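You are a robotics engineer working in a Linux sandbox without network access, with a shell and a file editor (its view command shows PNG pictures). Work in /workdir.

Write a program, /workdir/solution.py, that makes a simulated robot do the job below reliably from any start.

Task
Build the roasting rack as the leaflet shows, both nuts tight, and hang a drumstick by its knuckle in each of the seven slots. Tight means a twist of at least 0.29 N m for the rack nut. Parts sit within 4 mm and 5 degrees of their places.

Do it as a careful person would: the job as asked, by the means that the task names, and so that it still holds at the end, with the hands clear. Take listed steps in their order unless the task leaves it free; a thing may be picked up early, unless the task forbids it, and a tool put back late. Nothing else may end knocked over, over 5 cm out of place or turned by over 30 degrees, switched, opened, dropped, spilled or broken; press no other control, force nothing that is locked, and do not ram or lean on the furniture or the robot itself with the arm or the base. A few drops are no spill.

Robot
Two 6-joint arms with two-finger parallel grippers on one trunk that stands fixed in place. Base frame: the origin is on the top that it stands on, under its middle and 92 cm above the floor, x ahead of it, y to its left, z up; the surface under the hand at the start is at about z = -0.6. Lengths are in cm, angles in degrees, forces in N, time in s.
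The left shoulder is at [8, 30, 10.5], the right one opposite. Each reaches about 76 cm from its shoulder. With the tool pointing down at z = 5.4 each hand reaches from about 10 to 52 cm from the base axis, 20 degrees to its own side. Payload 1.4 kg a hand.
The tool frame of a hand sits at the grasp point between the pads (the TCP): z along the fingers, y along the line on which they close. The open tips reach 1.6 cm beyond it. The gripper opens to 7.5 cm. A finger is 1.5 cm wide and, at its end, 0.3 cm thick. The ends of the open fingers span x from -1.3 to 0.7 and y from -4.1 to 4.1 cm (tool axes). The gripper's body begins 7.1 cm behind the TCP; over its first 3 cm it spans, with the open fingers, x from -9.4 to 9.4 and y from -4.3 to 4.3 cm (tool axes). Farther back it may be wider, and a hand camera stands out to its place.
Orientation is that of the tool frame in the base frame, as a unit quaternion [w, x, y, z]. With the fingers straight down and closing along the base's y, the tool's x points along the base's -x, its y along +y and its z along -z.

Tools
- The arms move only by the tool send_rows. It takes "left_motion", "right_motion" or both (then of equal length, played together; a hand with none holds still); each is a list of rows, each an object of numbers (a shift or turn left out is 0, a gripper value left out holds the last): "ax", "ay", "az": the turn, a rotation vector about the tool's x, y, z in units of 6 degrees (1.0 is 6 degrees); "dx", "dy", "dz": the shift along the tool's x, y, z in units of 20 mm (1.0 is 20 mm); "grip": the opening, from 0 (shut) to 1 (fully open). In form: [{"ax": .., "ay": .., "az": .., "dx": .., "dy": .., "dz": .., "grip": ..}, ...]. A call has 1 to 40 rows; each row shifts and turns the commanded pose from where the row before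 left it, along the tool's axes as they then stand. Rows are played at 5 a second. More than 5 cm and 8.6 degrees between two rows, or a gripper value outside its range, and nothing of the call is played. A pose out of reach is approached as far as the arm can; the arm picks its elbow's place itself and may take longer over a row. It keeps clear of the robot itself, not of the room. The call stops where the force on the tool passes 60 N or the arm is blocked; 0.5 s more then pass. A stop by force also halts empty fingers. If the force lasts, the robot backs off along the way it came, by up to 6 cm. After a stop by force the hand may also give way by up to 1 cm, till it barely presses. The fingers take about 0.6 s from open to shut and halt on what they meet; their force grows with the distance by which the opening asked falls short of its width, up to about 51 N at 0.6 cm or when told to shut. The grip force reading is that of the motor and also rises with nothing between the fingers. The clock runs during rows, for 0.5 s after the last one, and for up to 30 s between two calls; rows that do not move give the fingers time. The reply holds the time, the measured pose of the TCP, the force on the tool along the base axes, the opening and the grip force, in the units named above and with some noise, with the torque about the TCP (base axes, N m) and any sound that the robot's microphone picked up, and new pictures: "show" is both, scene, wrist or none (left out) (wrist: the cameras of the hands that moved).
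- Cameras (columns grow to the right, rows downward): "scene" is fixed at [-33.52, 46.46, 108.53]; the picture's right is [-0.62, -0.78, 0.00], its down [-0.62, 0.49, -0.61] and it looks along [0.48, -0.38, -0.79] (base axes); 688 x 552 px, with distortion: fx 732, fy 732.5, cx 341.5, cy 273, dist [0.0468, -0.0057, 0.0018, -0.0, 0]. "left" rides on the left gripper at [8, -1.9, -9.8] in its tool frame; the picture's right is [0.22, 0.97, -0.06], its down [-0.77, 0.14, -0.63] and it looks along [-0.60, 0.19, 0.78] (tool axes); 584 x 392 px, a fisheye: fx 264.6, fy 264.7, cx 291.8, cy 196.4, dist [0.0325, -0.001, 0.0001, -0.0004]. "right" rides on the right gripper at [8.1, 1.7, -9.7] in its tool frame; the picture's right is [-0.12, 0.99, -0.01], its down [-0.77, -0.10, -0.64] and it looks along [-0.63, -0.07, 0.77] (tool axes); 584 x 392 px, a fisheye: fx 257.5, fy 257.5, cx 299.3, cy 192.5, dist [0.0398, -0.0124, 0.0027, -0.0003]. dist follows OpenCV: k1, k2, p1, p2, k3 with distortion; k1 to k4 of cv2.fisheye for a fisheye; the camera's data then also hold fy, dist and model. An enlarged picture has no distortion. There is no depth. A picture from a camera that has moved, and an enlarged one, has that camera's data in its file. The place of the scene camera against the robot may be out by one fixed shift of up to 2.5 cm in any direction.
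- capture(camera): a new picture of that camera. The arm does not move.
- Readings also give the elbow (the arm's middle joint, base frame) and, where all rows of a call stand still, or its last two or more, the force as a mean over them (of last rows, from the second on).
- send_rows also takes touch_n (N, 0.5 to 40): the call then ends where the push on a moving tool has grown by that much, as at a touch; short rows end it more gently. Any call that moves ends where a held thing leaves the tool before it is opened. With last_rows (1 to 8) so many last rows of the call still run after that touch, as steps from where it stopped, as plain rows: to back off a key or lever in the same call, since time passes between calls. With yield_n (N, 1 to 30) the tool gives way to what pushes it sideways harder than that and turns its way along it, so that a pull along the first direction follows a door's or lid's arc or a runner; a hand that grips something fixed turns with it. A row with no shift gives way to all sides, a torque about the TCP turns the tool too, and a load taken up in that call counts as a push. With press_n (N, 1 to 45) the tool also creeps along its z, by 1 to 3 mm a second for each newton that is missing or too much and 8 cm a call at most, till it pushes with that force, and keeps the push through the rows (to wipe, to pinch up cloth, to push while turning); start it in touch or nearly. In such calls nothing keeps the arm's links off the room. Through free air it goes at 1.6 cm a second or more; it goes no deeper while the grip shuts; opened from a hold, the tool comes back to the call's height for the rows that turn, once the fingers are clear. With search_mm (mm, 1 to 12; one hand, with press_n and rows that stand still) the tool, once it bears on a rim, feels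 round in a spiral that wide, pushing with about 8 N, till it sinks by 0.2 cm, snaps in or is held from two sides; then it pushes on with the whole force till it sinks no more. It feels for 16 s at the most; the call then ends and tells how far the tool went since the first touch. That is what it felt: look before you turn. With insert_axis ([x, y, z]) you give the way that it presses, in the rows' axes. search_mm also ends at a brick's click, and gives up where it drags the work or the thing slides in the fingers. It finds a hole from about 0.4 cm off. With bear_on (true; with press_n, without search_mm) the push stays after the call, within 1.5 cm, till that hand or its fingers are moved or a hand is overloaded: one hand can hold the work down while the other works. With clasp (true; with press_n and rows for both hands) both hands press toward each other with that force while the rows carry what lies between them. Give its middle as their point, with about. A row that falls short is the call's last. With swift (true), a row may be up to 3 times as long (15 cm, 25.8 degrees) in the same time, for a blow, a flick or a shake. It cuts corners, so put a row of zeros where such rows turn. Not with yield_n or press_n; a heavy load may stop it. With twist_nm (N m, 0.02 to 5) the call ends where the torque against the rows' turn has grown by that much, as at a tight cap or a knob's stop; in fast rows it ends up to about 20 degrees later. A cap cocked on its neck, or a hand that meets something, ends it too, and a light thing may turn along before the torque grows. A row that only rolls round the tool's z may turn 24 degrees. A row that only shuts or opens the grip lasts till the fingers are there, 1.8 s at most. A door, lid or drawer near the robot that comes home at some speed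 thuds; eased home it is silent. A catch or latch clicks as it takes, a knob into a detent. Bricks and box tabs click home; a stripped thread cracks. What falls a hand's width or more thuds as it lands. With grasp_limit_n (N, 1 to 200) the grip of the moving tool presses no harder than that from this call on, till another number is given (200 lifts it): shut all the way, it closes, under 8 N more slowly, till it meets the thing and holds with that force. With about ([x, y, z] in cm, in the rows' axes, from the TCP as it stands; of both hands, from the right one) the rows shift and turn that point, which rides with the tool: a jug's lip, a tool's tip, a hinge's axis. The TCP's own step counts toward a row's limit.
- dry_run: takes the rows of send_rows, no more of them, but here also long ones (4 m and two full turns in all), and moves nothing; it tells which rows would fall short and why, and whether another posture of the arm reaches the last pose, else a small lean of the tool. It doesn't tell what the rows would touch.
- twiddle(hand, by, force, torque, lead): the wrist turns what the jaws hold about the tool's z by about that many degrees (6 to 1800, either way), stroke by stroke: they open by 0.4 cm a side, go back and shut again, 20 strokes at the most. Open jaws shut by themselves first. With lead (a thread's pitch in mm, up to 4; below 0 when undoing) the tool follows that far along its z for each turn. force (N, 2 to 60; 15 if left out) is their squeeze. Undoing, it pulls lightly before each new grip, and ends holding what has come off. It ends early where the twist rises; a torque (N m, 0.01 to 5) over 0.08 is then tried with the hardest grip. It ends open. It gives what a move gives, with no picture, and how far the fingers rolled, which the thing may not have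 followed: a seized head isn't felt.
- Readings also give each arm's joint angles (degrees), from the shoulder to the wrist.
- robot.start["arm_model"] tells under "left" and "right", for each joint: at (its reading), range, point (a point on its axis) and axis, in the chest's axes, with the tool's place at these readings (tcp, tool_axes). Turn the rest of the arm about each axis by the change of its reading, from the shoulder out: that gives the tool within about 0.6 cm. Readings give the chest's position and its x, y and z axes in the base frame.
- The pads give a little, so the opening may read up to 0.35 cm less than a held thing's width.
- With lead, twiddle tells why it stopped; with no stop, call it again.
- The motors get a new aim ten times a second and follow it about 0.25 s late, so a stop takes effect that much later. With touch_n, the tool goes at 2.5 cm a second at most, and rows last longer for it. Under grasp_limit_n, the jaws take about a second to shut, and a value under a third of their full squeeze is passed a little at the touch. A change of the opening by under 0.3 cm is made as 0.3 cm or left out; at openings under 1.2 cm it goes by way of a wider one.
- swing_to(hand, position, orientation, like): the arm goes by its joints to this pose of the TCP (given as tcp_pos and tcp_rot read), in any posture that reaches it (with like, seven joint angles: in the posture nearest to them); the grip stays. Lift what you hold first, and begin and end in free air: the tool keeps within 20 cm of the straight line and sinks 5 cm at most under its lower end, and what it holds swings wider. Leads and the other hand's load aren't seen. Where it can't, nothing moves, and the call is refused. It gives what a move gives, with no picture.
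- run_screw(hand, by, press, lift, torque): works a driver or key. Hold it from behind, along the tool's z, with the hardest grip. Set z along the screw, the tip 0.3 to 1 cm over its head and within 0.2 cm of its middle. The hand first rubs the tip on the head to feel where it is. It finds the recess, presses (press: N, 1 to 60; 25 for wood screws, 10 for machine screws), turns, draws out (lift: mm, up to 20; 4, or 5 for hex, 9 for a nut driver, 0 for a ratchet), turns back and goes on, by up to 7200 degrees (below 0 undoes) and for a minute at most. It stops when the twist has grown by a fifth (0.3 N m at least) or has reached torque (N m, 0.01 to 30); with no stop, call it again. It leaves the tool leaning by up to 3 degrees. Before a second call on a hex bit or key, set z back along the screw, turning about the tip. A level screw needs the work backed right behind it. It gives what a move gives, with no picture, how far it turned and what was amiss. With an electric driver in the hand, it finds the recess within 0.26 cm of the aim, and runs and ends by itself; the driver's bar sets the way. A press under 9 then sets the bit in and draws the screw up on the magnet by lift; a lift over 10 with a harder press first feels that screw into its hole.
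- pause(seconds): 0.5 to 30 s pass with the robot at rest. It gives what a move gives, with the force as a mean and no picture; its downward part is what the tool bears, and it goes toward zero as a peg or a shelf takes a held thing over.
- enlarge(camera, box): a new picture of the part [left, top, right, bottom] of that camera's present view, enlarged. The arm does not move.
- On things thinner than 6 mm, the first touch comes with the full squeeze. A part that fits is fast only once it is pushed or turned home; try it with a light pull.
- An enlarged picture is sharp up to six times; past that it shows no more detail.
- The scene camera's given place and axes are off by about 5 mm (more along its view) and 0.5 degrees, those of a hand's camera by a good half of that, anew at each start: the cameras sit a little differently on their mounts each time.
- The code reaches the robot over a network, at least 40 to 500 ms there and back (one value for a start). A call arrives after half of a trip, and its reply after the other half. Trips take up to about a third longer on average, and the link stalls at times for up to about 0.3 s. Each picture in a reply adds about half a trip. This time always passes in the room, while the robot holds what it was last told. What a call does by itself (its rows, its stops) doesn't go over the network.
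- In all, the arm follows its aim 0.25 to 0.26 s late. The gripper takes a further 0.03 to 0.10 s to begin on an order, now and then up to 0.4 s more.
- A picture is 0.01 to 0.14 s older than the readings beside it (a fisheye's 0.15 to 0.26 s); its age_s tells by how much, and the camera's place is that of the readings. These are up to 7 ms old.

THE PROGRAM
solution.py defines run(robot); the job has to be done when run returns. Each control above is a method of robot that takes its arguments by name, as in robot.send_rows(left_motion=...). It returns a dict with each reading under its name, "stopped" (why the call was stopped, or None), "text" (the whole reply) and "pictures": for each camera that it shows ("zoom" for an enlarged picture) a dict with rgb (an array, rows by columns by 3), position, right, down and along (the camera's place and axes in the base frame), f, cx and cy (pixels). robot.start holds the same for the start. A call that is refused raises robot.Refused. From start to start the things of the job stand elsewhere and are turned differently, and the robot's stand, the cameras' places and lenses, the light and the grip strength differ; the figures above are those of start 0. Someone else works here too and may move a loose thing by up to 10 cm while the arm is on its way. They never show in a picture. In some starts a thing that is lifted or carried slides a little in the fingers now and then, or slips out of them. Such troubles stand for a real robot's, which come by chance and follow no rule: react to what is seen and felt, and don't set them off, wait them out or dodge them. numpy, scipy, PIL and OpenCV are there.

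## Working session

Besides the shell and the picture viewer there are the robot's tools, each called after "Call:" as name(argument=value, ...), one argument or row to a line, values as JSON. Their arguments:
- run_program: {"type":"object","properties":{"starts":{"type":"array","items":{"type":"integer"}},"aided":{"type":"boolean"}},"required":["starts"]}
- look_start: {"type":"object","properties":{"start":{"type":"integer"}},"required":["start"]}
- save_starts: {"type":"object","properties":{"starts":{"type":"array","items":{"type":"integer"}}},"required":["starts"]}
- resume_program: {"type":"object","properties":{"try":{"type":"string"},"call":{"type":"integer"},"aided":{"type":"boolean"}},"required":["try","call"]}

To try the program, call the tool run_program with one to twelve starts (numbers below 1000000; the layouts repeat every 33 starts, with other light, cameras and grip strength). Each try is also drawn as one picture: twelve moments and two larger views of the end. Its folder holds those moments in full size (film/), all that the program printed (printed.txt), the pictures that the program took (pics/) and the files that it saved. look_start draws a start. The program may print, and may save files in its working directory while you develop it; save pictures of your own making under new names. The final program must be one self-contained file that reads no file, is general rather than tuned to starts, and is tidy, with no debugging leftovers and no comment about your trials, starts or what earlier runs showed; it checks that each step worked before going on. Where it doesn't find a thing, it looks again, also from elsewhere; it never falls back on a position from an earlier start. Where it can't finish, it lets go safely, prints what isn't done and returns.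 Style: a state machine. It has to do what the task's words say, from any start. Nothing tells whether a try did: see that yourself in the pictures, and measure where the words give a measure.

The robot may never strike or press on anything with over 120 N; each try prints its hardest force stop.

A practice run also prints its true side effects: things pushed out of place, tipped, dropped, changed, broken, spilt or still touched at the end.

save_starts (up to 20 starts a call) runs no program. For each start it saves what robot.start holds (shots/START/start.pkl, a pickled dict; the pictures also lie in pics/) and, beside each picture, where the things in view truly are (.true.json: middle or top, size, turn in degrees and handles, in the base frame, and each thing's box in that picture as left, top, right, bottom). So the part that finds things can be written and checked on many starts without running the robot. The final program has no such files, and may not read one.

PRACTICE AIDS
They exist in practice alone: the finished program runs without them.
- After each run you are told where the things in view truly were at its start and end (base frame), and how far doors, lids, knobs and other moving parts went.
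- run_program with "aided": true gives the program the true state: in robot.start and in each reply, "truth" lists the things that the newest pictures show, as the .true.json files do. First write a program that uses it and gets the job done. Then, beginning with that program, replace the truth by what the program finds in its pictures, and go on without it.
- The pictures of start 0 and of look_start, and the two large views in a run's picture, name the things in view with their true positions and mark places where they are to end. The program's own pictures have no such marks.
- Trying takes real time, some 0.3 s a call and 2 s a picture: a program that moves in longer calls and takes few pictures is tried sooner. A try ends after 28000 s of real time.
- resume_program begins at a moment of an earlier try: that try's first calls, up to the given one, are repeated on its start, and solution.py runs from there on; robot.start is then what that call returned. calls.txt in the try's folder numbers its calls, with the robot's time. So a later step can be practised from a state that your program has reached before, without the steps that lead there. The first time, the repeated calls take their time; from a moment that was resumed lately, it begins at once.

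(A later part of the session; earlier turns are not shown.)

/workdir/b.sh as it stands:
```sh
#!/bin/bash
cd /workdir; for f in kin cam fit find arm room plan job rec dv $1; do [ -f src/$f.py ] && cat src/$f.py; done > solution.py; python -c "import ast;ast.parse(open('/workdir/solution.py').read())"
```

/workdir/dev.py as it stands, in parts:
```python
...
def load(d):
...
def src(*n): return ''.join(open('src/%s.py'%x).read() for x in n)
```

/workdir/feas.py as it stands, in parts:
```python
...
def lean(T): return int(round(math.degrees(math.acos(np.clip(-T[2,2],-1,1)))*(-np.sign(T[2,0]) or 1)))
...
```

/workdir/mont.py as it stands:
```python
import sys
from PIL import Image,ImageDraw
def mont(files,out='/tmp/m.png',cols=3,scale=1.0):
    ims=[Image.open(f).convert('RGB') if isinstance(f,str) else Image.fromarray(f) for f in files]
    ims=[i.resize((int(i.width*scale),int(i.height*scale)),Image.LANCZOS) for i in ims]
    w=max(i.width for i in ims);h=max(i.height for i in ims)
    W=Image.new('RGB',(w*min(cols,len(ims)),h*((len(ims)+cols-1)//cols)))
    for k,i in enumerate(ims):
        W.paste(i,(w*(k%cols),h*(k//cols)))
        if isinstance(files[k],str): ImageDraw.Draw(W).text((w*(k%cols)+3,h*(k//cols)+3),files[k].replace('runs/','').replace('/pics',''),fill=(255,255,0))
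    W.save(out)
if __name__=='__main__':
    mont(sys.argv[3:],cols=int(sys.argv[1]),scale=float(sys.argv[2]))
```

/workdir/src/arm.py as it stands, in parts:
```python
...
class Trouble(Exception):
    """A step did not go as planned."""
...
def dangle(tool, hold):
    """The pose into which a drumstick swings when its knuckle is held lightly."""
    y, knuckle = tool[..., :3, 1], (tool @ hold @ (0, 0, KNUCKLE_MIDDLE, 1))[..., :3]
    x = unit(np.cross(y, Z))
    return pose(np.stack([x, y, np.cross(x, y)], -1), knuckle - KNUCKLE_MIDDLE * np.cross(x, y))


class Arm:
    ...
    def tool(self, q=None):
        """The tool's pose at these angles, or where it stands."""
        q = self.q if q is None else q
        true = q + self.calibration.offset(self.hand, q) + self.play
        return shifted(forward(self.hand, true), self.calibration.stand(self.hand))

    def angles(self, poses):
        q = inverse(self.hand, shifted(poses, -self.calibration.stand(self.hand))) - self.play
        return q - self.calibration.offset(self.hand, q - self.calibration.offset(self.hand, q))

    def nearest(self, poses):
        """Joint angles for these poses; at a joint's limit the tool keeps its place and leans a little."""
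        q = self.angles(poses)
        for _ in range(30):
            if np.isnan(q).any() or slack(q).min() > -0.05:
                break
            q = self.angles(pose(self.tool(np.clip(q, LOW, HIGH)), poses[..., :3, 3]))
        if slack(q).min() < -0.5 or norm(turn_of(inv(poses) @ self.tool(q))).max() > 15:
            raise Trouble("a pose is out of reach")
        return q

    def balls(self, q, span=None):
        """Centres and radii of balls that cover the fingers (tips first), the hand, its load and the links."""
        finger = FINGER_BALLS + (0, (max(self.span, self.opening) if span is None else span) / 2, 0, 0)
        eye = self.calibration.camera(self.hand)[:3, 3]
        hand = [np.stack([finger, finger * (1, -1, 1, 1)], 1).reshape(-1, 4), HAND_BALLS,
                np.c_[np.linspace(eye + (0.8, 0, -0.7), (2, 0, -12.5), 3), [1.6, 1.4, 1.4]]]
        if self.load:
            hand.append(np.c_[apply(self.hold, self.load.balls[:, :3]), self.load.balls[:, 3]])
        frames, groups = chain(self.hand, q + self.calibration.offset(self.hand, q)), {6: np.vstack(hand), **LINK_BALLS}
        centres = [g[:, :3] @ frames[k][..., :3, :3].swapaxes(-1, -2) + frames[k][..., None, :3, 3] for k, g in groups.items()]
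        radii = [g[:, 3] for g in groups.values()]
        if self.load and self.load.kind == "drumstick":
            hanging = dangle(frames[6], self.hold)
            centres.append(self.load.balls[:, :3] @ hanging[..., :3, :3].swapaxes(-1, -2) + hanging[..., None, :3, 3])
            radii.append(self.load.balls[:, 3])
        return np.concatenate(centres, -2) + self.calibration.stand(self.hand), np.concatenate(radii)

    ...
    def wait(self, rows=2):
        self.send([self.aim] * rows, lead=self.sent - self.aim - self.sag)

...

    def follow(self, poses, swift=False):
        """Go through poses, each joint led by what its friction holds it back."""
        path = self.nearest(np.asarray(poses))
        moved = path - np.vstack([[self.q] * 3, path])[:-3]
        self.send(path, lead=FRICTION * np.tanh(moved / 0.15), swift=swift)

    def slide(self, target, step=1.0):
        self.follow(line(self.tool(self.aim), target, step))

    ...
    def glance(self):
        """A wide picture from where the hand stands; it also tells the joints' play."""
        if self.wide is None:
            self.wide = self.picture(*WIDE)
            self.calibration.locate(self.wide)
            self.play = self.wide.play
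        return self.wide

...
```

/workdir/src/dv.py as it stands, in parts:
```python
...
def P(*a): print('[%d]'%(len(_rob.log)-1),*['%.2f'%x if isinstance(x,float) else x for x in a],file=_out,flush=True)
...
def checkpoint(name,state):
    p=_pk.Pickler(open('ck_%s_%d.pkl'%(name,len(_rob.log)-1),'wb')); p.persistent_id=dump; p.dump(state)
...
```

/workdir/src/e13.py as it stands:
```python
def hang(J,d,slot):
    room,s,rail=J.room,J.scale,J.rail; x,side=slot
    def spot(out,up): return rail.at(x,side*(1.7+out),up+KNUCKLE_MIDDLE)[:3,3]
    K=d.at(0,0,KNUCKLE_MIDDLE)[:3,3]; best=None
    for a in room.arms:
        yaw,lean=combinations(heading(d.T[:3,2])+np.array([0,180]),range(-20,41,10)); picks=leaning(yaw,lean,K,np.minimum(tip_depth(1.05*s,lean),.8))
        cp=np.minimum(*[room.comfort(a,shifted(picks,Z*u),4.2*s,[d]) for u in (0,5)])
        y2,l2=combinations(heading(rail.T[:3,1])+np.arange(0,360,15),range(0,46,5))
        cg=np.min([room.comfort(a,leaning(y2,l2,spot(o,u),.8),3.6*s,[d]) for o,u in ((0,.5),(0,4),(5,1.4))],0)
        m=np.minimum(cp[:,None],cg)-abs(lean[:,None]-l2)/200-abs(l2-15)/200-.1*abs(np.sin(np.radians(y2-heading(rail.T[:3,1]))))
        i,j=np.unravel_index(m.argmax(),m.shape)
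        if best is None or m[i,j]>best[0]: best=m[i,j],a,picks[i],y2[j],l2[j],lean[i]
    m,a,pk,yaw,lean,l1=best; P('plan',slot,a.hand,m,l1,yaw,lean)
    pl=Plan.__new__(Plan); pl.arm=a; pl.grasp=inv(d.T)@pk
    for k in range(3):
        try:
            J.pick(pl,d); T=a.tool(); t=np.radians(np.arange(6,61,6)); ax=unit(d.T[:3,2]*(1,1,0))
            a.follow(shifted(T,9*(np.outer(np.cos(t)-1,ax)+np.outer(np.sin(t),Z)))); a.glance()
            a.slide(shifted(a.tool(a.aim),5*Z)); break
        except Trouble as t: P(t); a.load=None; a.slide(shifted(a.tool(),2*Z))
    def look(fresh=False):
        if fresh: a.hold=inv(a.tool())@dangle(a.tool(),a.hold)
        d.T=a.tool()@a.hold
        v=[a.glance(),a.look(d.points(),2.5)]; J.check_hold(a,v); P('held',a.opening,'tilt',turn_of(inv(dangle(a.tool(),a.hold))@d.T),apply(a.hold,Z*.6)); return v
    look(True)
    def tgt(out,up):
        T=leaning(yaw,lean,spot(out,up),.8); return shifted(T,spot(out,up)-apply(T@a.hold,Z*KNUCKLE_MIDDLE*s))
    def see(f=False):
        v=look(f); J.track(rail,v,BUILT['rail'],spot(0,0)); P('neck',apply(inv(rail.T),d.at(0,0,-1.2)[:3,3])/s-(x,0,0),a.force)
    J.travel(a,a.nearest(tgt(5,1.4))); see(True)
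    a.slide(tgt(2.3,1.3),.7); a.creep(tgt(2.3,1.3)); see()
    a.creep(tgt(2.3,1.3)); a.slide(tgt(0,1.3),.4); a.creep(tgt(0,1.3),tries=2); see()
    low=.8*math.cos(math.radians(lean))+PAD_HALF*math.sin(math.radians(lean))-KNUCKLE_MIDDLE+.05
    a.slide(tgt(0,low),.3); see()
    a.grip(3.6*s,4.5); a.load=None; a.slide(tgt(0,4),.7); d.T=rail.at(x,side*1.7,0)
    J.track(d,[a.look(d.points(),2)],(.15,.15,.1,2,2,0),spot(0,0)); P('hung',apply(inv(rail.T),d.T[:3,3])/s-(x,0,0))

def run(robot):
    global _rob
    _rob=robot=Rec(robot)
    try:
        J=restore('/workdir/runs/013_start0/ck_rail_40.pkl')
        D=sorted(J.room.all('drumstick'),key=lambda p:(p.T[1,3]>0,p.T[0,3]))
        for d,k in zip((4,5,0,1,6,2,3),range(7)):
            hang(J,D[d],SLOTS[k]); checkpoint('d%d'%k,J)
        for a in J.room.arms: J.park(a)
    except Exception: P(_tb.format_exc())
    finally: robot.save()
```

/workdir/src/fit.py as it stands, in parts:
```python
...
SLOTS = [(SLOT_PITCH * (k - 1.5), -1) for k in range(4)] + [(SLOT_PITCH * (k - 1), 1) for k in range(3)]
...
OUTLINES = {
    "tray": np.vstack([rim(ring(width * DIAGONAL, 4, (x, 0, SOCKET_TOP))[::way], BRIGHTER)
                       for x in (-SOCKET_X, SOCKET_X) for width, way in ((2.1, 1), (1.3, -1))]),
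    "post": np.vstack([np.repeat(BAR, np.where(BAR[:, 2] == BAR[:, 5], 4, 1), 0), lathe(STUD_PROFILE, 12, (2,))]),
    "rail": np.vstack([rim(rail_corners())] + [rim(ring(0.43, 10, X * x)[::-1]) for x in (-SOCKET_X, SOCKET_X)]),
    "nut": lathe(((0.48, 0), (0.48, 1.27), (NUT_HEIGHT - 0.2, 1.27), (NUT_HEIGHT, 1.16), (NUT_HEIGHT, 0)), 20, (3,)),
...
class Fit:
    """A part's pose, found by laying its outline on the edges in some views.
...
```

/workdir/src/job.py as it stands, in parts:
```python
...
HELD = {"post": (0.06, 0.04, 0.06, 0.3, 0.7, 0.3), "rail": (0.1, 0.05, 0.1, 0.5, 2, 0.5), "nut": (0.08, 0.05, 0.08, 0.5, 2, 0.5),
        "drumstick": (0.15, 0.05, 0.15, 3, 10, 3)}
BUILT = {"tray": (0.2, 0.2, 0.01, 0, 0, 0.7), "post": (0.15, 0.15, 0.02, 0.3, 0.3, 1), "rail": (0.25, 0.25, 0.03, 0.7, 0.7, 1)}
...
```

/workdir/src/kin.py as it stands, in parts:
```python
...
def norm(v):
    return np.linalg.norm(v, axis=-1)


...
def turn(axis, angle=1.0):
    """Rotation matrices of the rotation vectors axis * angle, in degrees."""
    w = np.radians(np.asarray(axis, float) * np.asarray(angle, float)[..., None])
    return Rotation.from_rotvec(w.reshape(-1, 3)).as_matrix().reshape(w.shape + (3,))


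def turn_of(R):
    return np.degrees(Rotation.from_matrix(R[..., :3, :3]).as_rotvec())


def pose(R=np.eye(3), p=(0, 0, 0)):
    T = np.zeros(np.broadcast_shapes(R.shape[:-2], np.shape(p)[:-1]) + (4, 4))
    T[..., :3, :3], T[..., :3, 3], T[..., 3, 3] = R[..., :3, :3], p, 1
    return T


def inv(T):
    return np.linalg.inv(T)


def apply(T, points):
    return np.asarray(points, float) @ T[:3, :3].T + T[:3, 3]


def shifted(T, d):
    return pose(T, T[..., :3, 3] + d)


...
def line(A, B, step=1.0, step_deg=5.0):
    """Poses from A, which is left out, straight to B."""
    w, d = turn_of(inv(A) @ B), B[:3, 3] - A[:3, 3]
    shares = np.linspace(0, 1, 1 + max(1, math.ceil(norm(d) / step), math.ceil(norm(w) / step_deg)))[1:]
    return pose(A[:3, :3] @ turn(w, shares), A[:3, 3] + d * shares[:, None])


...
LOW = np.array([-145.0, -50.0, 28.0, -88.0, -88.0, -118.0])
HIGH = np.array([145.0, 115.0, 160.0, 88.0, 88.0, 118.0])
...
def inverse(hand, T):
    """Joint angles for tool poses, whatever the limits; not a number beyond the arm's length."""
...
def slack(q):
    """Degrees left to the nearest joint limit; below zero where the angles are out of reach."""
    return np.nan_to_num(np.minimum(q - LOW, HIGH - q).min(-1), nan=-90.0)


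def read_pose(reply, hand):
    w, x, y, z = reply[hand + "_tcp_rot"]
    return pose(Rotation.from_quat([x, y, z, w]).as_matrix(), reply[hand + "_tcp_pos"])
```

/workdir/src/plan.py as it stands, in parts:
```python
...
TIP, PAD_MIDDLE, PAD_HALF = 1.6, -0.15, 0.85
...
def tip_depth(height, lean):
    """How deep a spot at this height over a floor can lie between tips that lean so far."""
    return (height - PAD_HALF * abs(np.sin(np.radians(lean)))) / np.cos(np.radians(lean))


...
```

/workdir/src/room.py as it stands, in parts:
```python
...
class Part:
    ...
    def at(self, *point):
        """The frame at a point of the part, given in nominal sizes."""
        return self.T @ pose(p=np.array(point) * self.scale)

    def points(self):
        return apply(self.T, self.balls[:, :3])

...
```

Call:
resume_program(
  try="013_start0",
  call=317,
)

```text
start 0: the program ran to its end; ended at 379 s after 24 calls; force stops 0; side effects: none; picture: runs/018_start0/film.png
truly, at the start (base frame, cm): drip tray middle [19.9, 4.0, 0.8], turned -86.0 degrees; rack post middle [35.7, 14.2, 7.4], turned 99.0 degrees; rack post middle [40.1, -5.6, 7.4], turned 109.0 degrees; slotted rail middle [44.0, 5.9, 1.4], turned 98.0 degrees; chicken drumstick middle [19.0, 28.9, 1.7], turned -3.0 degrees; chicken drumstick middle [26.0, 29.9, 1.7], turned -157.0 degrees; chicken drumstick middle [33.1, 27.6, 1.7], turned -6.0 degrees; chicken drumstick middle [18.7, -21.8, 1.8], turned -28.0 degrees; chicken drumstick middle [27.4, -24.1, 1.8], turned 166.0 degrees; chicken drumstick middle [34.1, -22.9, 1.8], turned -168.0 degrees; chicken drumstick middle [42.5, -24.4, 1.8], turned -156.0 degrees; rack nut middle [35.1, 6.3, 1.0], turned -66.0 degrees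; rack nut middle [36.4, 0.5, 1.0], turned 43.0 degrees; long chicken board middle [31.5, -22.6, -0.2], turned -93.0 degrees; short chicken board middle [26.0, 28.3, -0.3], turned -86.0 degrees; front left burner knob middle [26.5, -43.4, 0.1], turned to 0.0 degrees (shut 0.0, open 180.0)
truly, at the end (base frame, cm): drip tray middle [19.9, 4.0, 0.8], turned -86.0 degrees; rack post middle [19.1, 15.8, 7.1], turned 94.0 degrees; rack post middle [20.9, -7.7, 7.1], turned 96.0 degrees; slotted rail middle [20.0, 3.9, 13.0], turned -86.0 degrees; chicken drumstick middle [19.2, 26.3, 1.7], turned -3.0 degrees; chicken drumstick middle [26.0, 29.9, 1.7], turned -157.0 degrees; chicken drumstick middle [33.1, 27.6, 1.7], turned -6.0 degrees; chicken drumstick middle [18.7, -21.8, 1.8], turned -28.0 degrees; chicken drumstick middle [27.4, -24.1, 1.8], turned 166.0 degrees; chicken drumstick middle [34.1, -22.9, 1.8], turned -168.0 degrees; chicken drumstick middle [42.5, -24.4, 1.8], turned -156.0 degrees; rack nut middle [35.1, 6.4, 1.0], turned -66.0 degrees; rack nut middle [36.4, 0.5, 1.0], turned 43.0 degrees; short chicken board middle [26.0, 28.3, -0.3], turned -85.0 degrees; kettle switch middle [30.3, 48.0, 3.2], turned to 0.0 degrees (shut 0.0, open 14.0); long chicken board middle [31.5, -22.6, -0.2], turned -93.0 degrees
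truly, parts that move: front left burner knob turns from 0 (shut) to 180 (open) degrees: 0 at the start, 0 to 0 on the way, 0 at the end; kettle switch turns from 0 (shut) to 14 (open) degrees: 0 at the start, 0 to 0 on the way, 0 at the end
```

```bash
cd /workdir && cut -c1-150 runs/018_start0/out.txt | head -32;  cut -c1-150 runs/018_start0/out.txt | tail -n +33 | grep -v -E "fit|miss|open|hold" | tail -70
```

```text
[0] plan (-8.7, -1) left 0.76 30 333.73 30
[4]   fit1 [] [18.89 24.28  2.03] d [0.02 0.01 0.07] [ 0.22 -0.02  0.09] sup 0.81 0.38 72 L
[6] miss [-0.02 -0.04 -0.08] [-0.9 -0.1 -0.7] 4.07 sag [ 0.02  0.11 -0.23 -0.15  0.14 -0.08]
[7] open 2.23 [-0.14  0.83 -0.17]
[9]   fit2 [] [18.73 24.38  1.96] d [-0.18  0.1  -0.02] [ 0.72 -0.02  0.33] sup 0.69 0.31 62 -
[9] hold [-0.03  0.04  0.  ] [-0.38  0.16 -0.07]
[11] a pose is out of reach
[16]   fit3 [] [18.91 24.46  1.94] d [-0.06  0.08 -0.01] [ 0.12 -0.01  3.42] sup 0.19 0.09 73 L
[16] the drumstick is not where it was
[21]   fit4 [] [18.96 24.33  1.95] d [ 0.35 -0.06 -0.  ] [ 0.09  0.   -1.74] sup 0.16 0.10 73 L
[21] the drumstick is not where it was
[24] Traceback (most recent call last):
  File "solution.py", line 1218, in run
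    hang(J,D[d],SLOTS[k]); checkpoint('d%d'%k,J)
    ~~~~^^^^^^^^^^^^^^^^^
  File "solution.py", line 1198, in hang
    look(True)
    ~~~~^^^^^^
  File "solution.py", line 1197, in look
    v=[a.glance(),a.look(d.points(),2.5)]; J.check_hold(a,v); P('held',a.opening,'tilt',turn_of(inv(dangle(a.tool(),a.hold))@d.T),apply(a.hold,Z*.6));
                                           ~~~~~~~~~~~~^^^^^
  File "solution.py", line 1025, in check_hold
    fit = Fit(part.outline, views, tool @ arm.hold, self.scale, tool, HELD[part.kind])
              ^^^^^^^^^^^^
AttributeError: 'NoneType' object has no attribute 'outline'
```

```bash
cd /workdir && python - <<'E'
s=open('src/arm.py').read()
a=s.index("    def nearest("); b=s.index("    def balls(")
s=s[:a]+'''    def nearest(self, poses, give=15):
        """Joint angles along poses; at a joint's limit the tool keeps its place and turns by up to so many degrees."""
        def misfit(q, target):
            off = inv(target) @ self.tool(q)
            return np.r_[60 * off[:3, 3], turn_of(off) * (1.4, 1, 1)]

        path = np.vstack([np.clip(self.aim, LOW, HIGH), self.angles(poses)])
        for k in np.nonzero(slack(path[1:]) < 0)[0]:
            fit = optimize.least_squares(misfit, path[k], bounds=(LOW, HIGH), args=(poses[k],), ftol=1e-3, max_nfev=25)
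            if norm(fit.fun) > give:
                raise Trouble("a pose is out of reach")
            path[k + 1] = fit.x
        return path[1:]

'''+s[b:]
s=s.replace("def follow(self, poses, swift=False):","def follow(self, poses, swift=False, give=15):").replace("self.nearest(np.asarray(poses))","self.nearest(np.asarray(poses), give)")
s=s.replace('''    def slide(self, target, step=1.0):
        self.follow(line(self.tool(self.aim), target, step))''','''    def slide(self, target, step=1.0, give=15):
        self.follow(line(self.tool(self.aim), target, step), give=give)''')
open('src/arm.py','w').write(s)
s=open('src/e13.py').read()
s=s.replace("np.outer(np.sin(t),Z))))","np.outer(np.sin(t),Z))),give=60)").replace("a.slide(shifted(a.tool(a.aim),5*Z))","a.slide(shifted(a.tool(a.aim),5*Z),give=60); P(a.q)").replace("a.nearest(tgt(5,1.4))","a.nearest(tgt(5,1.4)[None])[0]")
s=s.replace("        D=sorted","        for p in J.room.parts: p.outline=OUTLINES[p.kind]\n        D=sorted")
open('src/e13.py','w').write(s)
E
./b.sh e13
```

```text
(no output)
```

Call:
resume_program(
  try="013_start0",
  call=317,
)

```text
start 0: the program ran to its end; ended at 381 s after 17 calls; force stops 0; side effects: none; picture: runs/019_start0/film.png
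truly, at the start (base frame, cm): drip tray middle [19.9, 4.0, 0.8], turned -86.0 degrees; rack post middle [35.7, 14.2, 7.4], turned 99.0 degrees; rack post middle [40.1, -5.6, 7.4], turned 109.0 degrees; slotted rail middle [44.0, 5.9, 1.4], turned 98.0 degrees; chicken drumstick middle [19.0, 28.9, 1.7], turned -3.0 degrees; chicken drumstick middle [26.0, 29.9, 1.7], turned -157.0 degrees; chicken drumstick middle [33.1, 27.6, 1.7], turned -6.0 degrees; chicken drumstick middle [18.7, -21.8, 1.8], turned -28.0 degrees; chicken drumstick middle [27.4, -24.1, 1.8], turned 166.0 degrees; chicken drumstick middle [34.1, -22.9, 1.8], turned -168.0 degrees; chicken drumstick middle [42.5, -24.4, 1.8], turned -156.0 degrees; rack nut middle [35.1, 6.3, 1.0], turned -66.0 degrees; rack nut middle [36.4, 0.5, 1.0], turned 43.0 degrees; long chicken board middle [31.5, -22.6, -0.2], turned -93.0 degrees; short chicken board middle [26.0, 28.3, -0.3], turned -86.0 degrees; front left burner knob middle [26.5, -43.4, 0.1], turned to 0.0 degrees (shut 0.0, open 180.0)
truly, at the end (base frame, cm): drip tray middle [20.0, 4.0, 0.8], turned -86.0 degrees; rack post middle [19.1, 15.8, 7.1], turned 94.0 degrees; rack post middle [20.9, -7.7, 7.1], turned 96.0 degrees; slotted rail middle [20.0, 3.9, 13.0], turned -86.0 degrees; chicken drumstick middle [8.4, 15.8, 1.0], turned 147.0 degrees; chicken drumstick middle [26.0, 29.9, 1.7], turned -157.0 degrees; chicken drumstick middle [33.1, 27.6, 1.7], turned -6.0 degrees; chicken drumstick middle [18.7, -21.8, 1.8], turned -28.0 degrees; chicken drumstick middle [27.4, -24.1, 1.8], turned 166.0 degrees; chicken drumstick middle [34.1, -22.9, 1.8], turned -168.0 degrees; chicken drumstick middle [42.5, -24.4, 1.8], turned -156.0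 degrees; rack nut middle [35.1, 6.4, 1.0], turned -66.0 degrees; rack nut middle [36.4, 0.5, 1.0], turned 43.0 degrees; short chicken board middle [26.0, 28.3, -0.3], turned -86.0 degrees; long chicken board middle [31.5, -22.6, -0.2], turned -93.0 degrees; front left burner knob middle [26.5, -43.4, 0.1], turned to 0.0 degrees (shut 0.0, open 180.0)
truly, parts that move: front left burner knob turns from 0 (shut) to 180 (open) degrees: 0 at the start, 0 to 0 on the way, 0 at the end; kettle switch turns from 0 (shut) to 14 (open) degrees: 0 at the start, 0 to 0 on the way, 0 at the end
```

```bash
cd /workdir && cut -c1-150 runs/019_start0/out.txt | head -32;  cut -c1-150 runs/019_start0/out.txt | tail -n +33 | grep -v -E "fit|miss|open|hold" | tail -70
```

```text
[0] plan (-8.7, -1) left 0.76 30 333.73 30
[4]   fit1 ['drumstick'] [18.85 24.29  2.02] d [-0.01  0.02  0.06] [ 0.22 -0.05  0.14] sup 0.86 0.40 72 L
[8] miss [ 0.09 -0.01  0.03] [-0.9  0.   0.1] 4.07 sag [-0.19 -0.05 -0.13 -0.23  0.21  0.24]
[9] open 2.20 [-0.15  0.1   0.25]
[11]   fit2 ['drumstick'] [18.71 24.44  1.94] d [-0.15  0.14 -0.02] [ 0.74 -0.04  0.03] sup 0.70 0.33 56 -
[11] hold [-0.12  0.   -0.08] [-0.75  0.17  0.37]
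[14] [  1.54 -35.95 122.35  87.49 -19.71 -92.62]
[16]   fit3 ['drumstick'] [19.36 28.86 14.09] d [-0.13 -0.02 -0.2 ] [-1.44 23.21  2.11] sup 0.74 0.39 104 LL
[16] held 2.20 tilt [ 2.06 23.31 -1.52] [-0.04  0.02  0.7 ]
[17] Traceback (most recent call last):
  File "solution.py", line 1222, in run
    hang(J,D[d],SLOTS[k]); checkpoint('d%d'%k,J)
    ~~~~^^^^^^^^^^^^^^^^^
  File "solution.py", line 1206, in hang
    J.travel(a,a.nearest(tgt(5,1.4)[None])[0]); see(True)
    ~~~~~~~~^^^^^^^^^^^^^^^^^^^^^^^^^^^^^^^^^^
  File "solution.py", line 1006, in travel
    arm.sweep(self.room.route(arm, q), 2.5 if arm.load else 4.0)
    ~~~~~~~~~^^^^^^^^^^^^^^^^^^^^^^^^^^^^^^^^^^^^^^^^^^^^^^^^^^^
  File "solution.py", line 730, in sweep
    self.send(np.vstack(path))
    ~~~~~~~~~^^^^^^^^^^^^^^^^^
  File "solution.py", line 709, in send
    raise Trouble(why)
<run_path>.Trouble: stopped in row 23 (left hand): the held thing left the tool; the commanded pose is now the measured one
```

```bash
cd /workdir && python - <<'E'
from dev import *
import glob
f=sorted(glob.glob('runs/019_start0/film/*.png'))
ims=[np.array(Image.open(x).convert('RGB')) for x in ['runs/019_start0/fit001.jpg','runs/019_start0/fit002.jpg','runs/019_start0/fit003.jpg']]
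mont([ims[0],ims[1],ims[2][:,:584],ims[2][:,584:]]+f[-2:],cols=3,scale=.85)
exec(src('kin'))
L=pickle.load(open('runs/019_start0/log.pkl','rb'))
n,k,r=L[17]; T=read_pose(L[14][2],'left')
for i,w in enumerate(k['left_motion']):
    T=T@pose(turn([w['ax']*6,w['ay']*6,w['az']*6]),[w['dx']*2,w['dy']*2,w['dz']*2])
    if i%3==1: print(i+1,T[:3,3],T[:3,1],T[:3,2],inverse('left',T))
print(r['text'][-300:])
E
```

```text
2 [18.85 28.3  14.67] [1.   0.05 0.08] [ 0.09 -0.33 -0.94] [ -1.56 -35.99 123.03  86.85 -19.27 -85.18]
5 [17.29 26.57 14.73] [0.96 0.26 0.01] [ 0.09 -0.32 -0.94] [-11.28 -37.76 123.49  84.95 -17.04 -62.07]
8 [15.62 24.62 14.87] [ 0.88  0.47 -0.06] [ 0.1  -0.31 -0.94] [-21.   -39.54 123.94  83.04 -14.8  -38.95]
11 [13.87 22.49 15.09] [ 0.75  0.64 -0.13] [ 0.12 -0.32 -0.94] [-30.72 -41.33 124.4   81.11 -12.53 -15.81]
14 [12.06 20.23 15.43] [ 0.59  0.78 -0.21] [ 0.13 -0.34 -0.93] [-40.44 -43.12 124.86  79.18 -10.24   7.32]
17 [10.42 18.18 15.89] [ 0.41  0.87 -0.29] [ 0.14 -0.37 -0.92] [-49.09 -44.71 125.28  77.45  -8.18  27.89]
20 [10.85 17.33 15.85] [ 0.4   0.88 -0.24] [ 0.17 -0.33 -0.93] [-55.38 -42.18 124.23  76.14  -2.71  33.46]
23 [12.24 14.47 15.81] [ 0.46  0.89 -0.08] [ 0.32 -0.25 -0.91] [-71.   -33.98 120.87  72.91  12.97  42.43]
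26 [12.39 11.76 16.05] [0.48 0.88 0.01] [ 0.44 -0.24 -0.87] [-81.42 -28.5  118.61  70.8   23.46  48.4 ]
]
right_elbow: [-1.0, -29.9, 35.31]
left joints allow a turn about the tool's z of: [190.0, -80.0]
chest position: [0.0, 0.01, 10.5]
chest axes: [[1.0, 0.0, 0.0], [0.0, 1.0, 0.0], [0.0, 0.0, 1.0]]
stopped in row 23 (left hand): the held thing left the tool; the commanded pose is now the measured one
```

View /tmp/m.png

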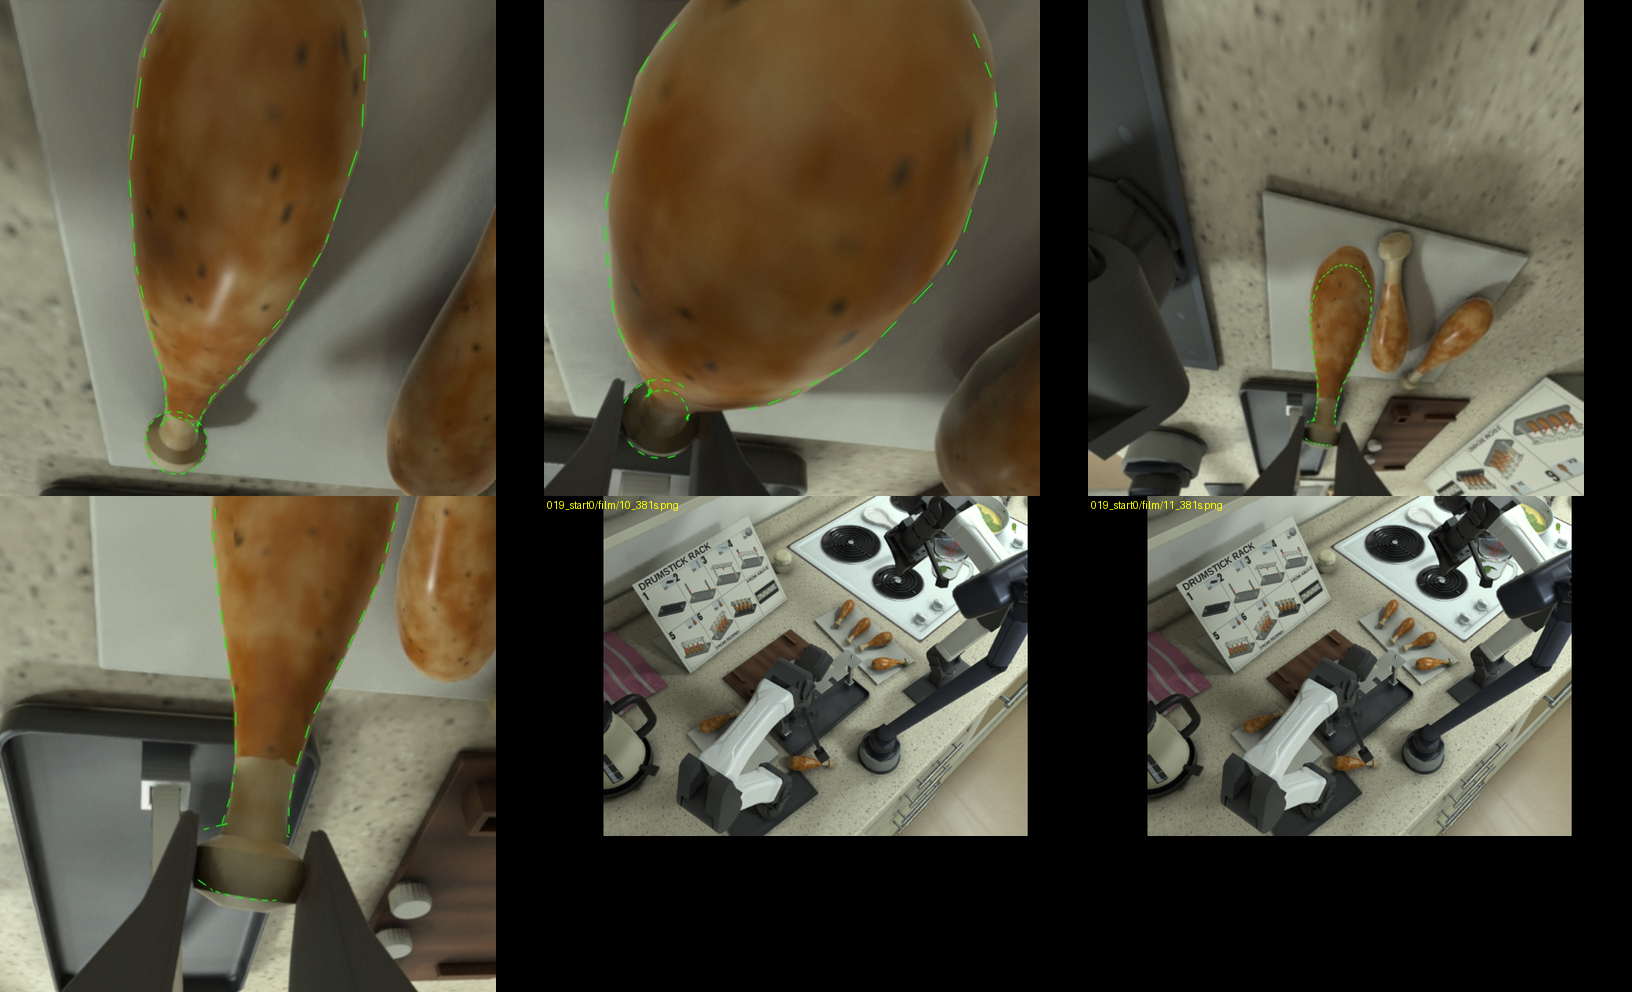

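```bash
cd /workdir && python - <<'E'
s=open('src/job.py').read()
s=s.replace('''        fit = Fit(part.outline, views, tool @ arm.hold, self.scale, tool, HELD[part.kind])
''','''        guesses, frame = [tool @ arm.hold], tool @ pose(p=0.7 * Z)
        if part.kind == "drumstick":
            guesses += list(frame @ pose(turn(Y, (-35, -12, 12, 35))) @ inv(frame) @ dangle(tool, arm.hold))
        fit = max((Fit(part.outline, views, guess, self.scale, frame, HELD[part.kind]) for guess in guesses), key=lambda f: f.merit)
''').replace('"drumstick": (0.15, 0.05, 0.15, 3, 10, 3)','"drumstick": (0.15, 0.05, 0.15, 2, 7, 2)')
open('src/job.py','w').write(s)
s=open('src/e13.py').read()
s=s.replace("np.minimum(tip_depth(1.05*s,lean),.8)","tip_depth(1.05*s,lean)").replace("-abs(lean[:,None]-l2)/200","-abs(lean[:,None])/150")
s=s.replace("a.look(d.points(),2.5)]; J.check_hold","a.look(d.at(0,0,-1)[:3,3],4)]; J.check_hold")
s=s.replace("    look(True)\n","    look(True); a.wait(10); look()\n")
s=s.replace("            hang(J,D[d],SLOTS[k]); checkpoint('d%d'%k,J)\n","""            try: hang(J,D[d],SLOTS[k]); checkpoint('d%d'%k,J)
            except Trouble as t:
                P(t)
                for a in J.room.arms:
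                    if a.load: a.load=None; a.glance(); a.slide(shifted(a.tool(),4*Z),give=40)
""").replace("low=.8*math","low=(TIP-apply(a.hold,Z*.6)[2])*math")
open('src/e13.py','w').write(s)
E
./b.sh e13
```

```text
(no output)
```

Call:
resume_program(
  try="013_start0",
  call=317,
)

```text
start 0: the program ran to its end; ended at 556 s after 153 calls; force stops 0; side effects: roast legs b is still touched; drumstick is still touched; picture: runs/020_start0/film.png
truly, at the start (base frame, cm): drip tray middle [19.9, 4.0, 0.8], turned -86.0 degrees; rack post middle [35.7, 14.2, 7.4], turned 99.0 degrees; rack post middle [40.1, -5.6, 7.4], turned 109.0 degrees; slotted rail middle [44.0, 5.9, 1.4], turned 98.0 degrees; chicken drumstick middle [19.0, 28.9, 1.7], turned -3.0 degrees; chicken drumstick middle [26.0, 29.9, 1.7], turned -157.0 degrees; chicken drumstick middle [33.1, 27.6, 1.7], turned -6.0 degrees; chicken drumstick middle [18.7, -21.8, 1.8], turned -28.0 degrees; chicken drumstick middle [27.4, -24.1, 1.8], turned 166.0 degrees; chicken drumstick middle [34.1, -22.9, 1.8], turned -168.0 degrees; chicken drumstick middle [42.5, -24.4, 1.8], turned -156.0 degrees; rack nut middle [35.1, 6.3, 1.0], turned -66.0 degrees; rack nut middle [36.4, 0.5, 1.0], turned 43.0 degrees; long chicken board middle [31.5, -22.6, -0.2], turned -93.0 degrees; short chicken board middle [26.0, 28.3, -0.3], turned -86.0 degrees; front left burner knob middle [26.5, -43.4, 0.1], turned to 0.0 degrees (shut 0.0, open 180.0)
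truly, at the end (base frame, cm): drip tray middle [20.7, 0.6, 0.8], turned -82.0 degrees; rack post middle [18.9, 12.2, 7.1], turned 98.0 degrees; rack post middle [22.4, -11.1, 7.1], turned 98.0 degrees; slotted rail middle [20.7, 0.5, 13.0], turned -82.0 degrees; chicken drumstick middle [8.8, 15.7, 1.0], turned -33.0 degrees; chicken drumstick middle [16.1, 2.3, 1.7], turned 97.0 degrees; chicken drumstick middle [26.9, 30.1, 22.4], turned 95.0 degrees; chicken drumstick middle [19.6, -30.1, 1.8], turned -19.0 degrees; chicken drumstick middle [27.8, -37.6, 1.2], turned -67.0 degrees; chicken drumstick middle [34.6, -28.5, 1.8], turned -153.0 degrees; chicken drumstick middle [43.4, -28.8, 1.8], turned -149.0 degrees; rack nut middle [35.1, 6.4, 1.0], turned -66.0 degrees; rack nut middle [36.4, 0.5, 1.0], turned 43.0 degrees; long chicken board middle [32.2, -28.3, -0.2], turned -86.0 degrees; front left burner knob middle [26.5, -43.4, 0.1], turned to 0.0 degrees (shut 0.0, open 180.0); top left unit drawer middle [14.5, -14.7, -14.2], slid to 0.0 (shut 0.0, open 47.5)
truly, parts that move: front left burner knob turns from 0 (shut) to 180 (open) degrees: 0 at the start, 0 to 0 on the way, 0 at the end; kettle switch turns from 0 (shut) to 14 (open) degrees: 0 at the start, 0 to 0 on the way, 0 at the end; back left burner knob turns from 0 (shut) to 180 (open) degrees: 0 at the start, 0 to 0 on the way, 0 at the end; kettle lid turns from 0 (shut) to 82 (open) degrees: -0 at the start, -0 to -0 on the way, -0 at the end; top left unit drawer slides from 0 (shut) to 475 (open) mm: 0 at the start, 0 to 0 on the way, 0 at the end
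```

```bash
cd /workdir && cut -c1-150 runs/020_start0/out.txt | grep -v -E "fit|miss|open|hold" | tail -100
```

```text
[0] plan (-8.7, -1) left 0.61 30 333.73 20
[14] [  1.28 -35.93 122.23  87.37 -19.71 -92.57]
[16] held 2.23 tilt [-0.3  17.48 -0.37] [-0.22  0.02  0.68]
[19] held 2.23 tilt [-0.26 16.8  -0.42] [-0.1   0.05  0.61]
[20] stopped in row 17 (left hand): the held thing left the tool; the commanded pose is now the measured one
[22] plan (-2.9, -1) left 0.11 -20 348.73 15
[34] [ 30.85 -18.88 119.44  81.95 -18.28  79.37]
[36] held 2.20 tilt [ 0.05 28.2  -0.17] [-0.02  0.01  0.97]
[39] held 2.20 tilt [ 0.11 27.84  0.12] [-0.03  0.04  1.02]
[43] held 2.20 tilt [ 0.17 -6.13  0.02] [0.12 0.03 0.85]
[43] neck [-0.47 -6.74  0.19] [-0.7  1.7 -1.8]
[50] held 2.20 tilt [ 0.1  -6.26  0.21] [0.15 0.03 0.75]
[50] neck [-0.05 -4.07  0.13] [-0.1 -1.4 -1.8]
[56] held 2.20 tilt [ 0.05 -5.69 -0.05] [0.09 0.01 0.8 ]
[56] neck [ 0.12 -1.69  0.25] [ 0.  -0.2 -0.4]
[59] held 2.20 tilt [ 0.07 -5.46  0.16] [0.08 0.01 0.81]
[59] neck [ 0.   -1.57 -0.8 ] [ 0.8 -1.5  1.2]
[63] the drumstick is not where it was
[63] plan (2.9, -1) right 0.89 0 48.46 15
[79] [ 27.53 -22.34 112.06  87.52   2.64  27.49]
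[81] held 0.00 tilt [ 5.97 35.   -2.31] [3.45 1.28 4.58]
[84] held 0.00 tilt [  4.96 -36.    -1.39] [0.3  1.75 5.65]
[87] held 0.00 tilt [-2.23 10.48  0.26] [1.24 1.54 5.6 ]
[87] the rail is not where it was
[88] plan (8.7, -1) right 0.79 20 33.46 15
[103] [ -6.78 -11.18 116.07  76.88  12.76  71.16]
[105] held 3.19 tilt [-0.59 -2.58 -0.49] [-4.85  0.49  1.38]
[108] held 3.19 tilt [-0.35 -2.51 -0.5 ] [-4.9   0.49  1.39]
[111] held 3.19 tilt [ 0.25 -1.05  0.4 ] [-4.9   0.53  1.4 ]
[111] the rail is not where it was
[112] plan (-5.8, 1) left 0.91 0 348.46 20
[126] [-15.05   0.54  98.61  80.93  -0.51 -86.07]
[128] held 2.20 tilt [-0.24 33.2   0.24] [-0.19  0.08  0.64]
[131] held 2.20 tilt [-0.38 33.41  0.26] [-0.25  0.08  0.75]
[134] held 2.20 tilt [-0.92 15.42 -0.23] [-0.28  0.05  0.66]
[134] the rail is not where it was
[135] plan (0.0, 1) right 0.89 0 33.46 20
[140] the drumstick is not where it was
[145] the drumstick is not where it was
[150] the drumstick is not where it was
[153] Traceback (most recent call last):
  File "solution.py", line 1225, in run
    try: hang(J,D[d],SLOTS[k]); checkpoint('d%d'%k,J)
         ~~~~^^^^^^^^^^^^^^^^^
  File "solution.py", line 1204, in hang
    look(True); a.wait(10); look()
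    ~~~~^^^^^^
  File "solution.py", line 1203, in look
                                                 ~~~~~~~~~~~~^^^^^
    if part.kind == "drumstick":
       ^^^^^^^^^
AttributeError: 'NoneType' object has no attribute 'kind'
```

View /workdir/runs/020_start0/film.png

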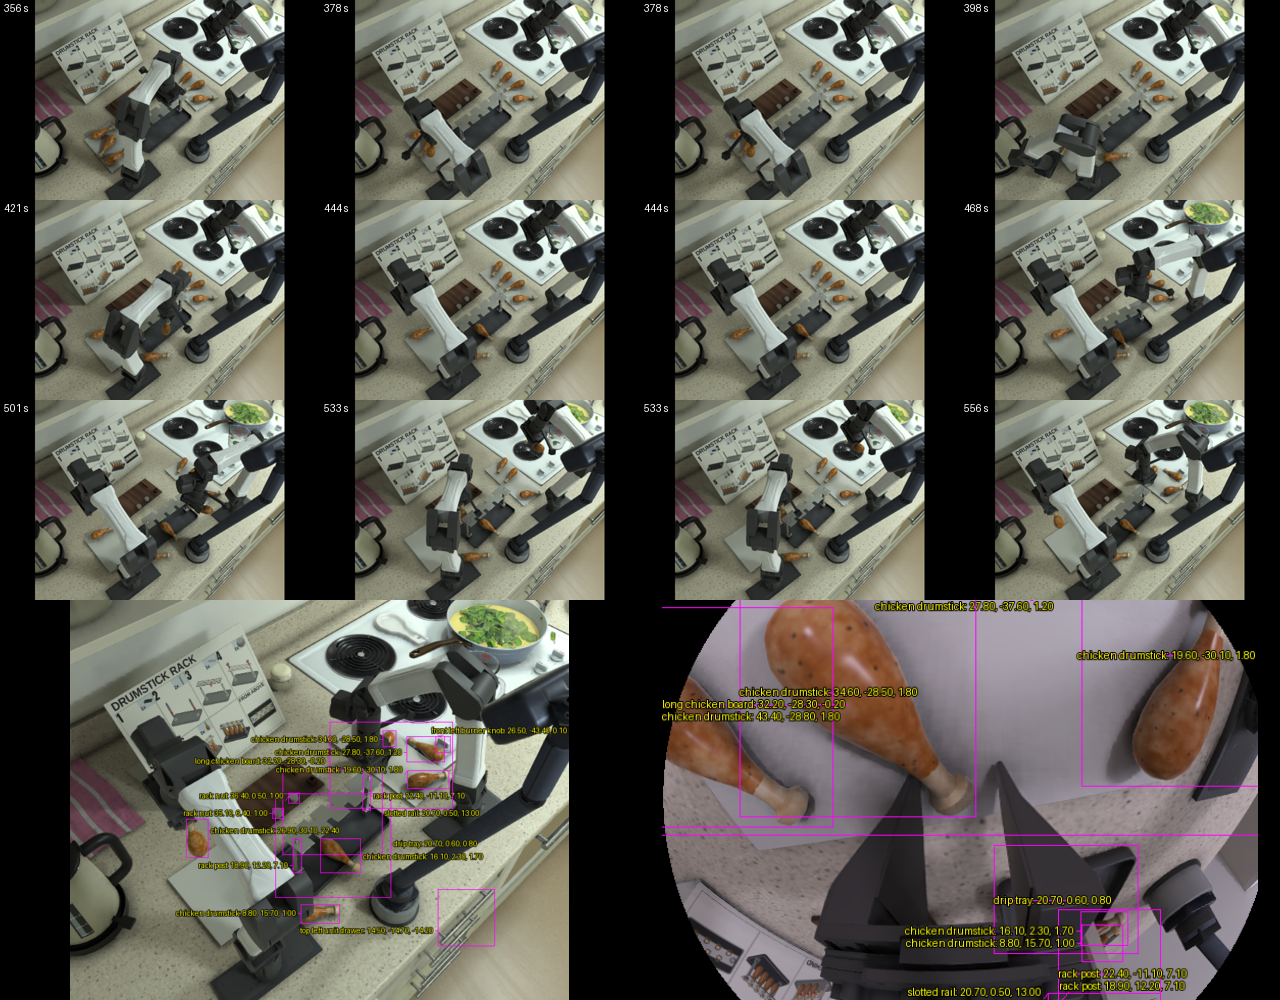

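```bash
cd /workdir && grep -E "^\[(56|59|6[0-9]|7[0-9])\]" runs/020_start0/out.txt | cut -c1-150; python - <<'E'
import pickle
b=pickle.load(open('/workdir/runs/020_start0/log.pkl','rb'))
for i in list(range(19,22))+list(range(59,80)):
    n,k,r=b[i]
    if n=='send_rows':
        h='left' if 'left_motion' in k else 'right'
        print(i,h,len(k[h+'_motion']),r['clock'],r[h+'_tcp_pos'],r[h+'_wrist_force'],r[h+'_opening'],[l for l in r['text'].split('\n') if not l.startswith(('left','right','chest','clock'))])
E
```

```text
[56]   fit37 ['drumstick'] [18.15  6.35 15.26] d [-0.06 -0.01  0.04] [0.08 0.67 0.04] sup 0.68 0.36 125 LL
[56]   fit38 ['drumstick'] [18.33  6.29 15.27] d [-0.07  0.    0.03] [ 2.86 14.66  0.74] sup 0.26 0.15 131 LL
[56]   fit39 ['drumstick'] [18.15  6.35 15.25] d [-0.06 -0.01  0.03] [-0.05  6.31  0.06] sup 0.68 0.36 125 LL
[56]   fit40 ['drumstick'] [18.16  6.35 15.24] d [-0.07 -0.01  0.05] [  0.02 -17.49   0.07] sup 0.66 0.36 125 LL
[56]   fit41 ['drumstick'] [17.86  6.35 15.53] d [-0.16 -0.04 -0.08] [ 2.15 -9.32 -2.46] sup 0.33 0.14 92 LL
[56] held 2.20 tilt [ 0.05 -5.69 -0.05] [0.09 0.01 0.8 ]
[56]   fit42 ['rail'] [20.06  3.73 13.85] d [ 0.09  0.04 -0.01] [-0.19  0.28 -0.17] sup 0.83 0.47 153 LL
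[56] neck [ 0.12 -1.69  0.25] [ 0.  -0.2 -0.4]
[59]   fit43 ['drumstick'] [18.37  6.45 14.21] d [-0.02  0.    0.02] [-0.04 -0.08 -0.17] sup 0.77 0.41 124 LL
[59]   fit44 ['drumstick'] [18.5   6.35 14.16] d [ 0.06 -0.04  0.08] [ 2.02 13.27  0.44] sup 0.27 0.13 127 LL
[59]   fit45 ['drumstick'] [18.35  6.45 14.22] d [-0.   -0.    0.01] [-0.09  6.54 -0.15] sup 0.74 0.41 124 LL
[59]   fit46 ['drumstick'] [18.37  6.45 14.21] d [-0.02  0.01  0.01] [  0.01 -17.23  -0.04] sup 0.77 0.41 123 LL
[59]   fit47 ['drumstick'] [18.11  6.43 14.49] d [-0.18 -0.03 -0.12] [ 2.13 -8.85 -2.27] sup 0.32 0.16 93 LL
[59] held 2.20 tilt [ 0.07 -5.46  0.16] [0.08 0.01 0.81]
[59]   fit48 ['rail'] [20.17  3.71 13.82] d [ 0.11 -0.03 -0.01] [0.07 0.64 0.16] sup 0.82 0.46 143 LL
[59] neck [ 0.   -1.57 -0.8 ] [ 0.8 -1.5  1.2]
[63]   fit49 ['drumstick'] [18.09  6.62 13.77] d [-0.24  0.19 -0.07] [ 0.04  1.58 -0.  ] sup 0.15 0.09 72 L
[63] the drumstick is not where it was
[63] plan (2.9, -1) right 0.89 0 48.46 15
[68]   fit50 ['drumstick'] [ 16.46 -25.88   2.05] d [0.05 0.03 0.04] [ 0.3  -0.16 -0.23] sup 0.87 0.41 61 L
[73] miss [-0.49 -0.8  -5.55] [ 0.2 -0.6  1.3] 4.18 sag [ 1.    1.    1.   -1.    0.34  1.  ]
[74] open 0.00 [ 0.67 -0.35  0.66]
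[76]   fit51 ['drumstick'] [ 16.45 -25.88   2.06] d [-0.04  0.01  0.  ] [0.01 0.09 0.47] sup 0.94 0.43 50 L
[76] hold [0.7  0.65 5.32] [-0.48  0.71 -3.35]
[79] [ 27.53 -22.34 112.06  87.52   2.64  27.49]
20 left 33 383.9 [11.4, 18.77, 16.59] [0.1, -1.4, -0.1] 0.0 ['stopped in row 17 (left hand): the held thing left the tool; the commanded pose is now the measured one']
60 left 1 438.4 [18.22, 6.65, 15.6] [0.0, 0.3, -1.1] 3.49 []
61 left 6 440.2 [18.42, 6.51, 19.02] [-1.2, 1.0, -2.4] 3.49 []
64 right 1 442.1 [26.72, -30.13, 28.16] [0.0, 0.4, -0.5] 4.18 []
65 left 9 444.4 [26.69, 30.13, 28.17] [-0.1, -1.1, -2.2] 3.49 []
66 right 12 447.3 [17.0, -25.94, 7.94] [0.9, -0.3, 1.1] 4.18 []
69 right 7 448.5 [16.97, -25.88, 7.83] [0.4, -0.4, -0.2] 4.18 []
70 right 1 449.3 [17.0, -25.83, 7.82] [1.2, -0.7, 1.2] 4.18 []
71 right 1 450.1 [16.89, -25.79, 7.59] [1.7, -0.7, 1.1] 4.18 []
72 right 1 450.9 [16.9, -25.84, 7.57] [1.2, -0.1, 0.2] 4.18 []
73 right 1 451.7 [16.91, -25.8, 7.53] [0.2, -0.6, 1.3] 4.18 []
74 right 1 454.7 [16.88, -25.69, 7.44] [0.0, -1.1, -0.5] 0.0 []
77 right 11 456.9 [18.64, -24.84, 16.66] [0.1, -0.4, -1.8] 0.0 []
79 right 5 458.0 [18.73, -24.79, 16.77] [-0.3, -0.9, -0.3] 0.0 []
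```

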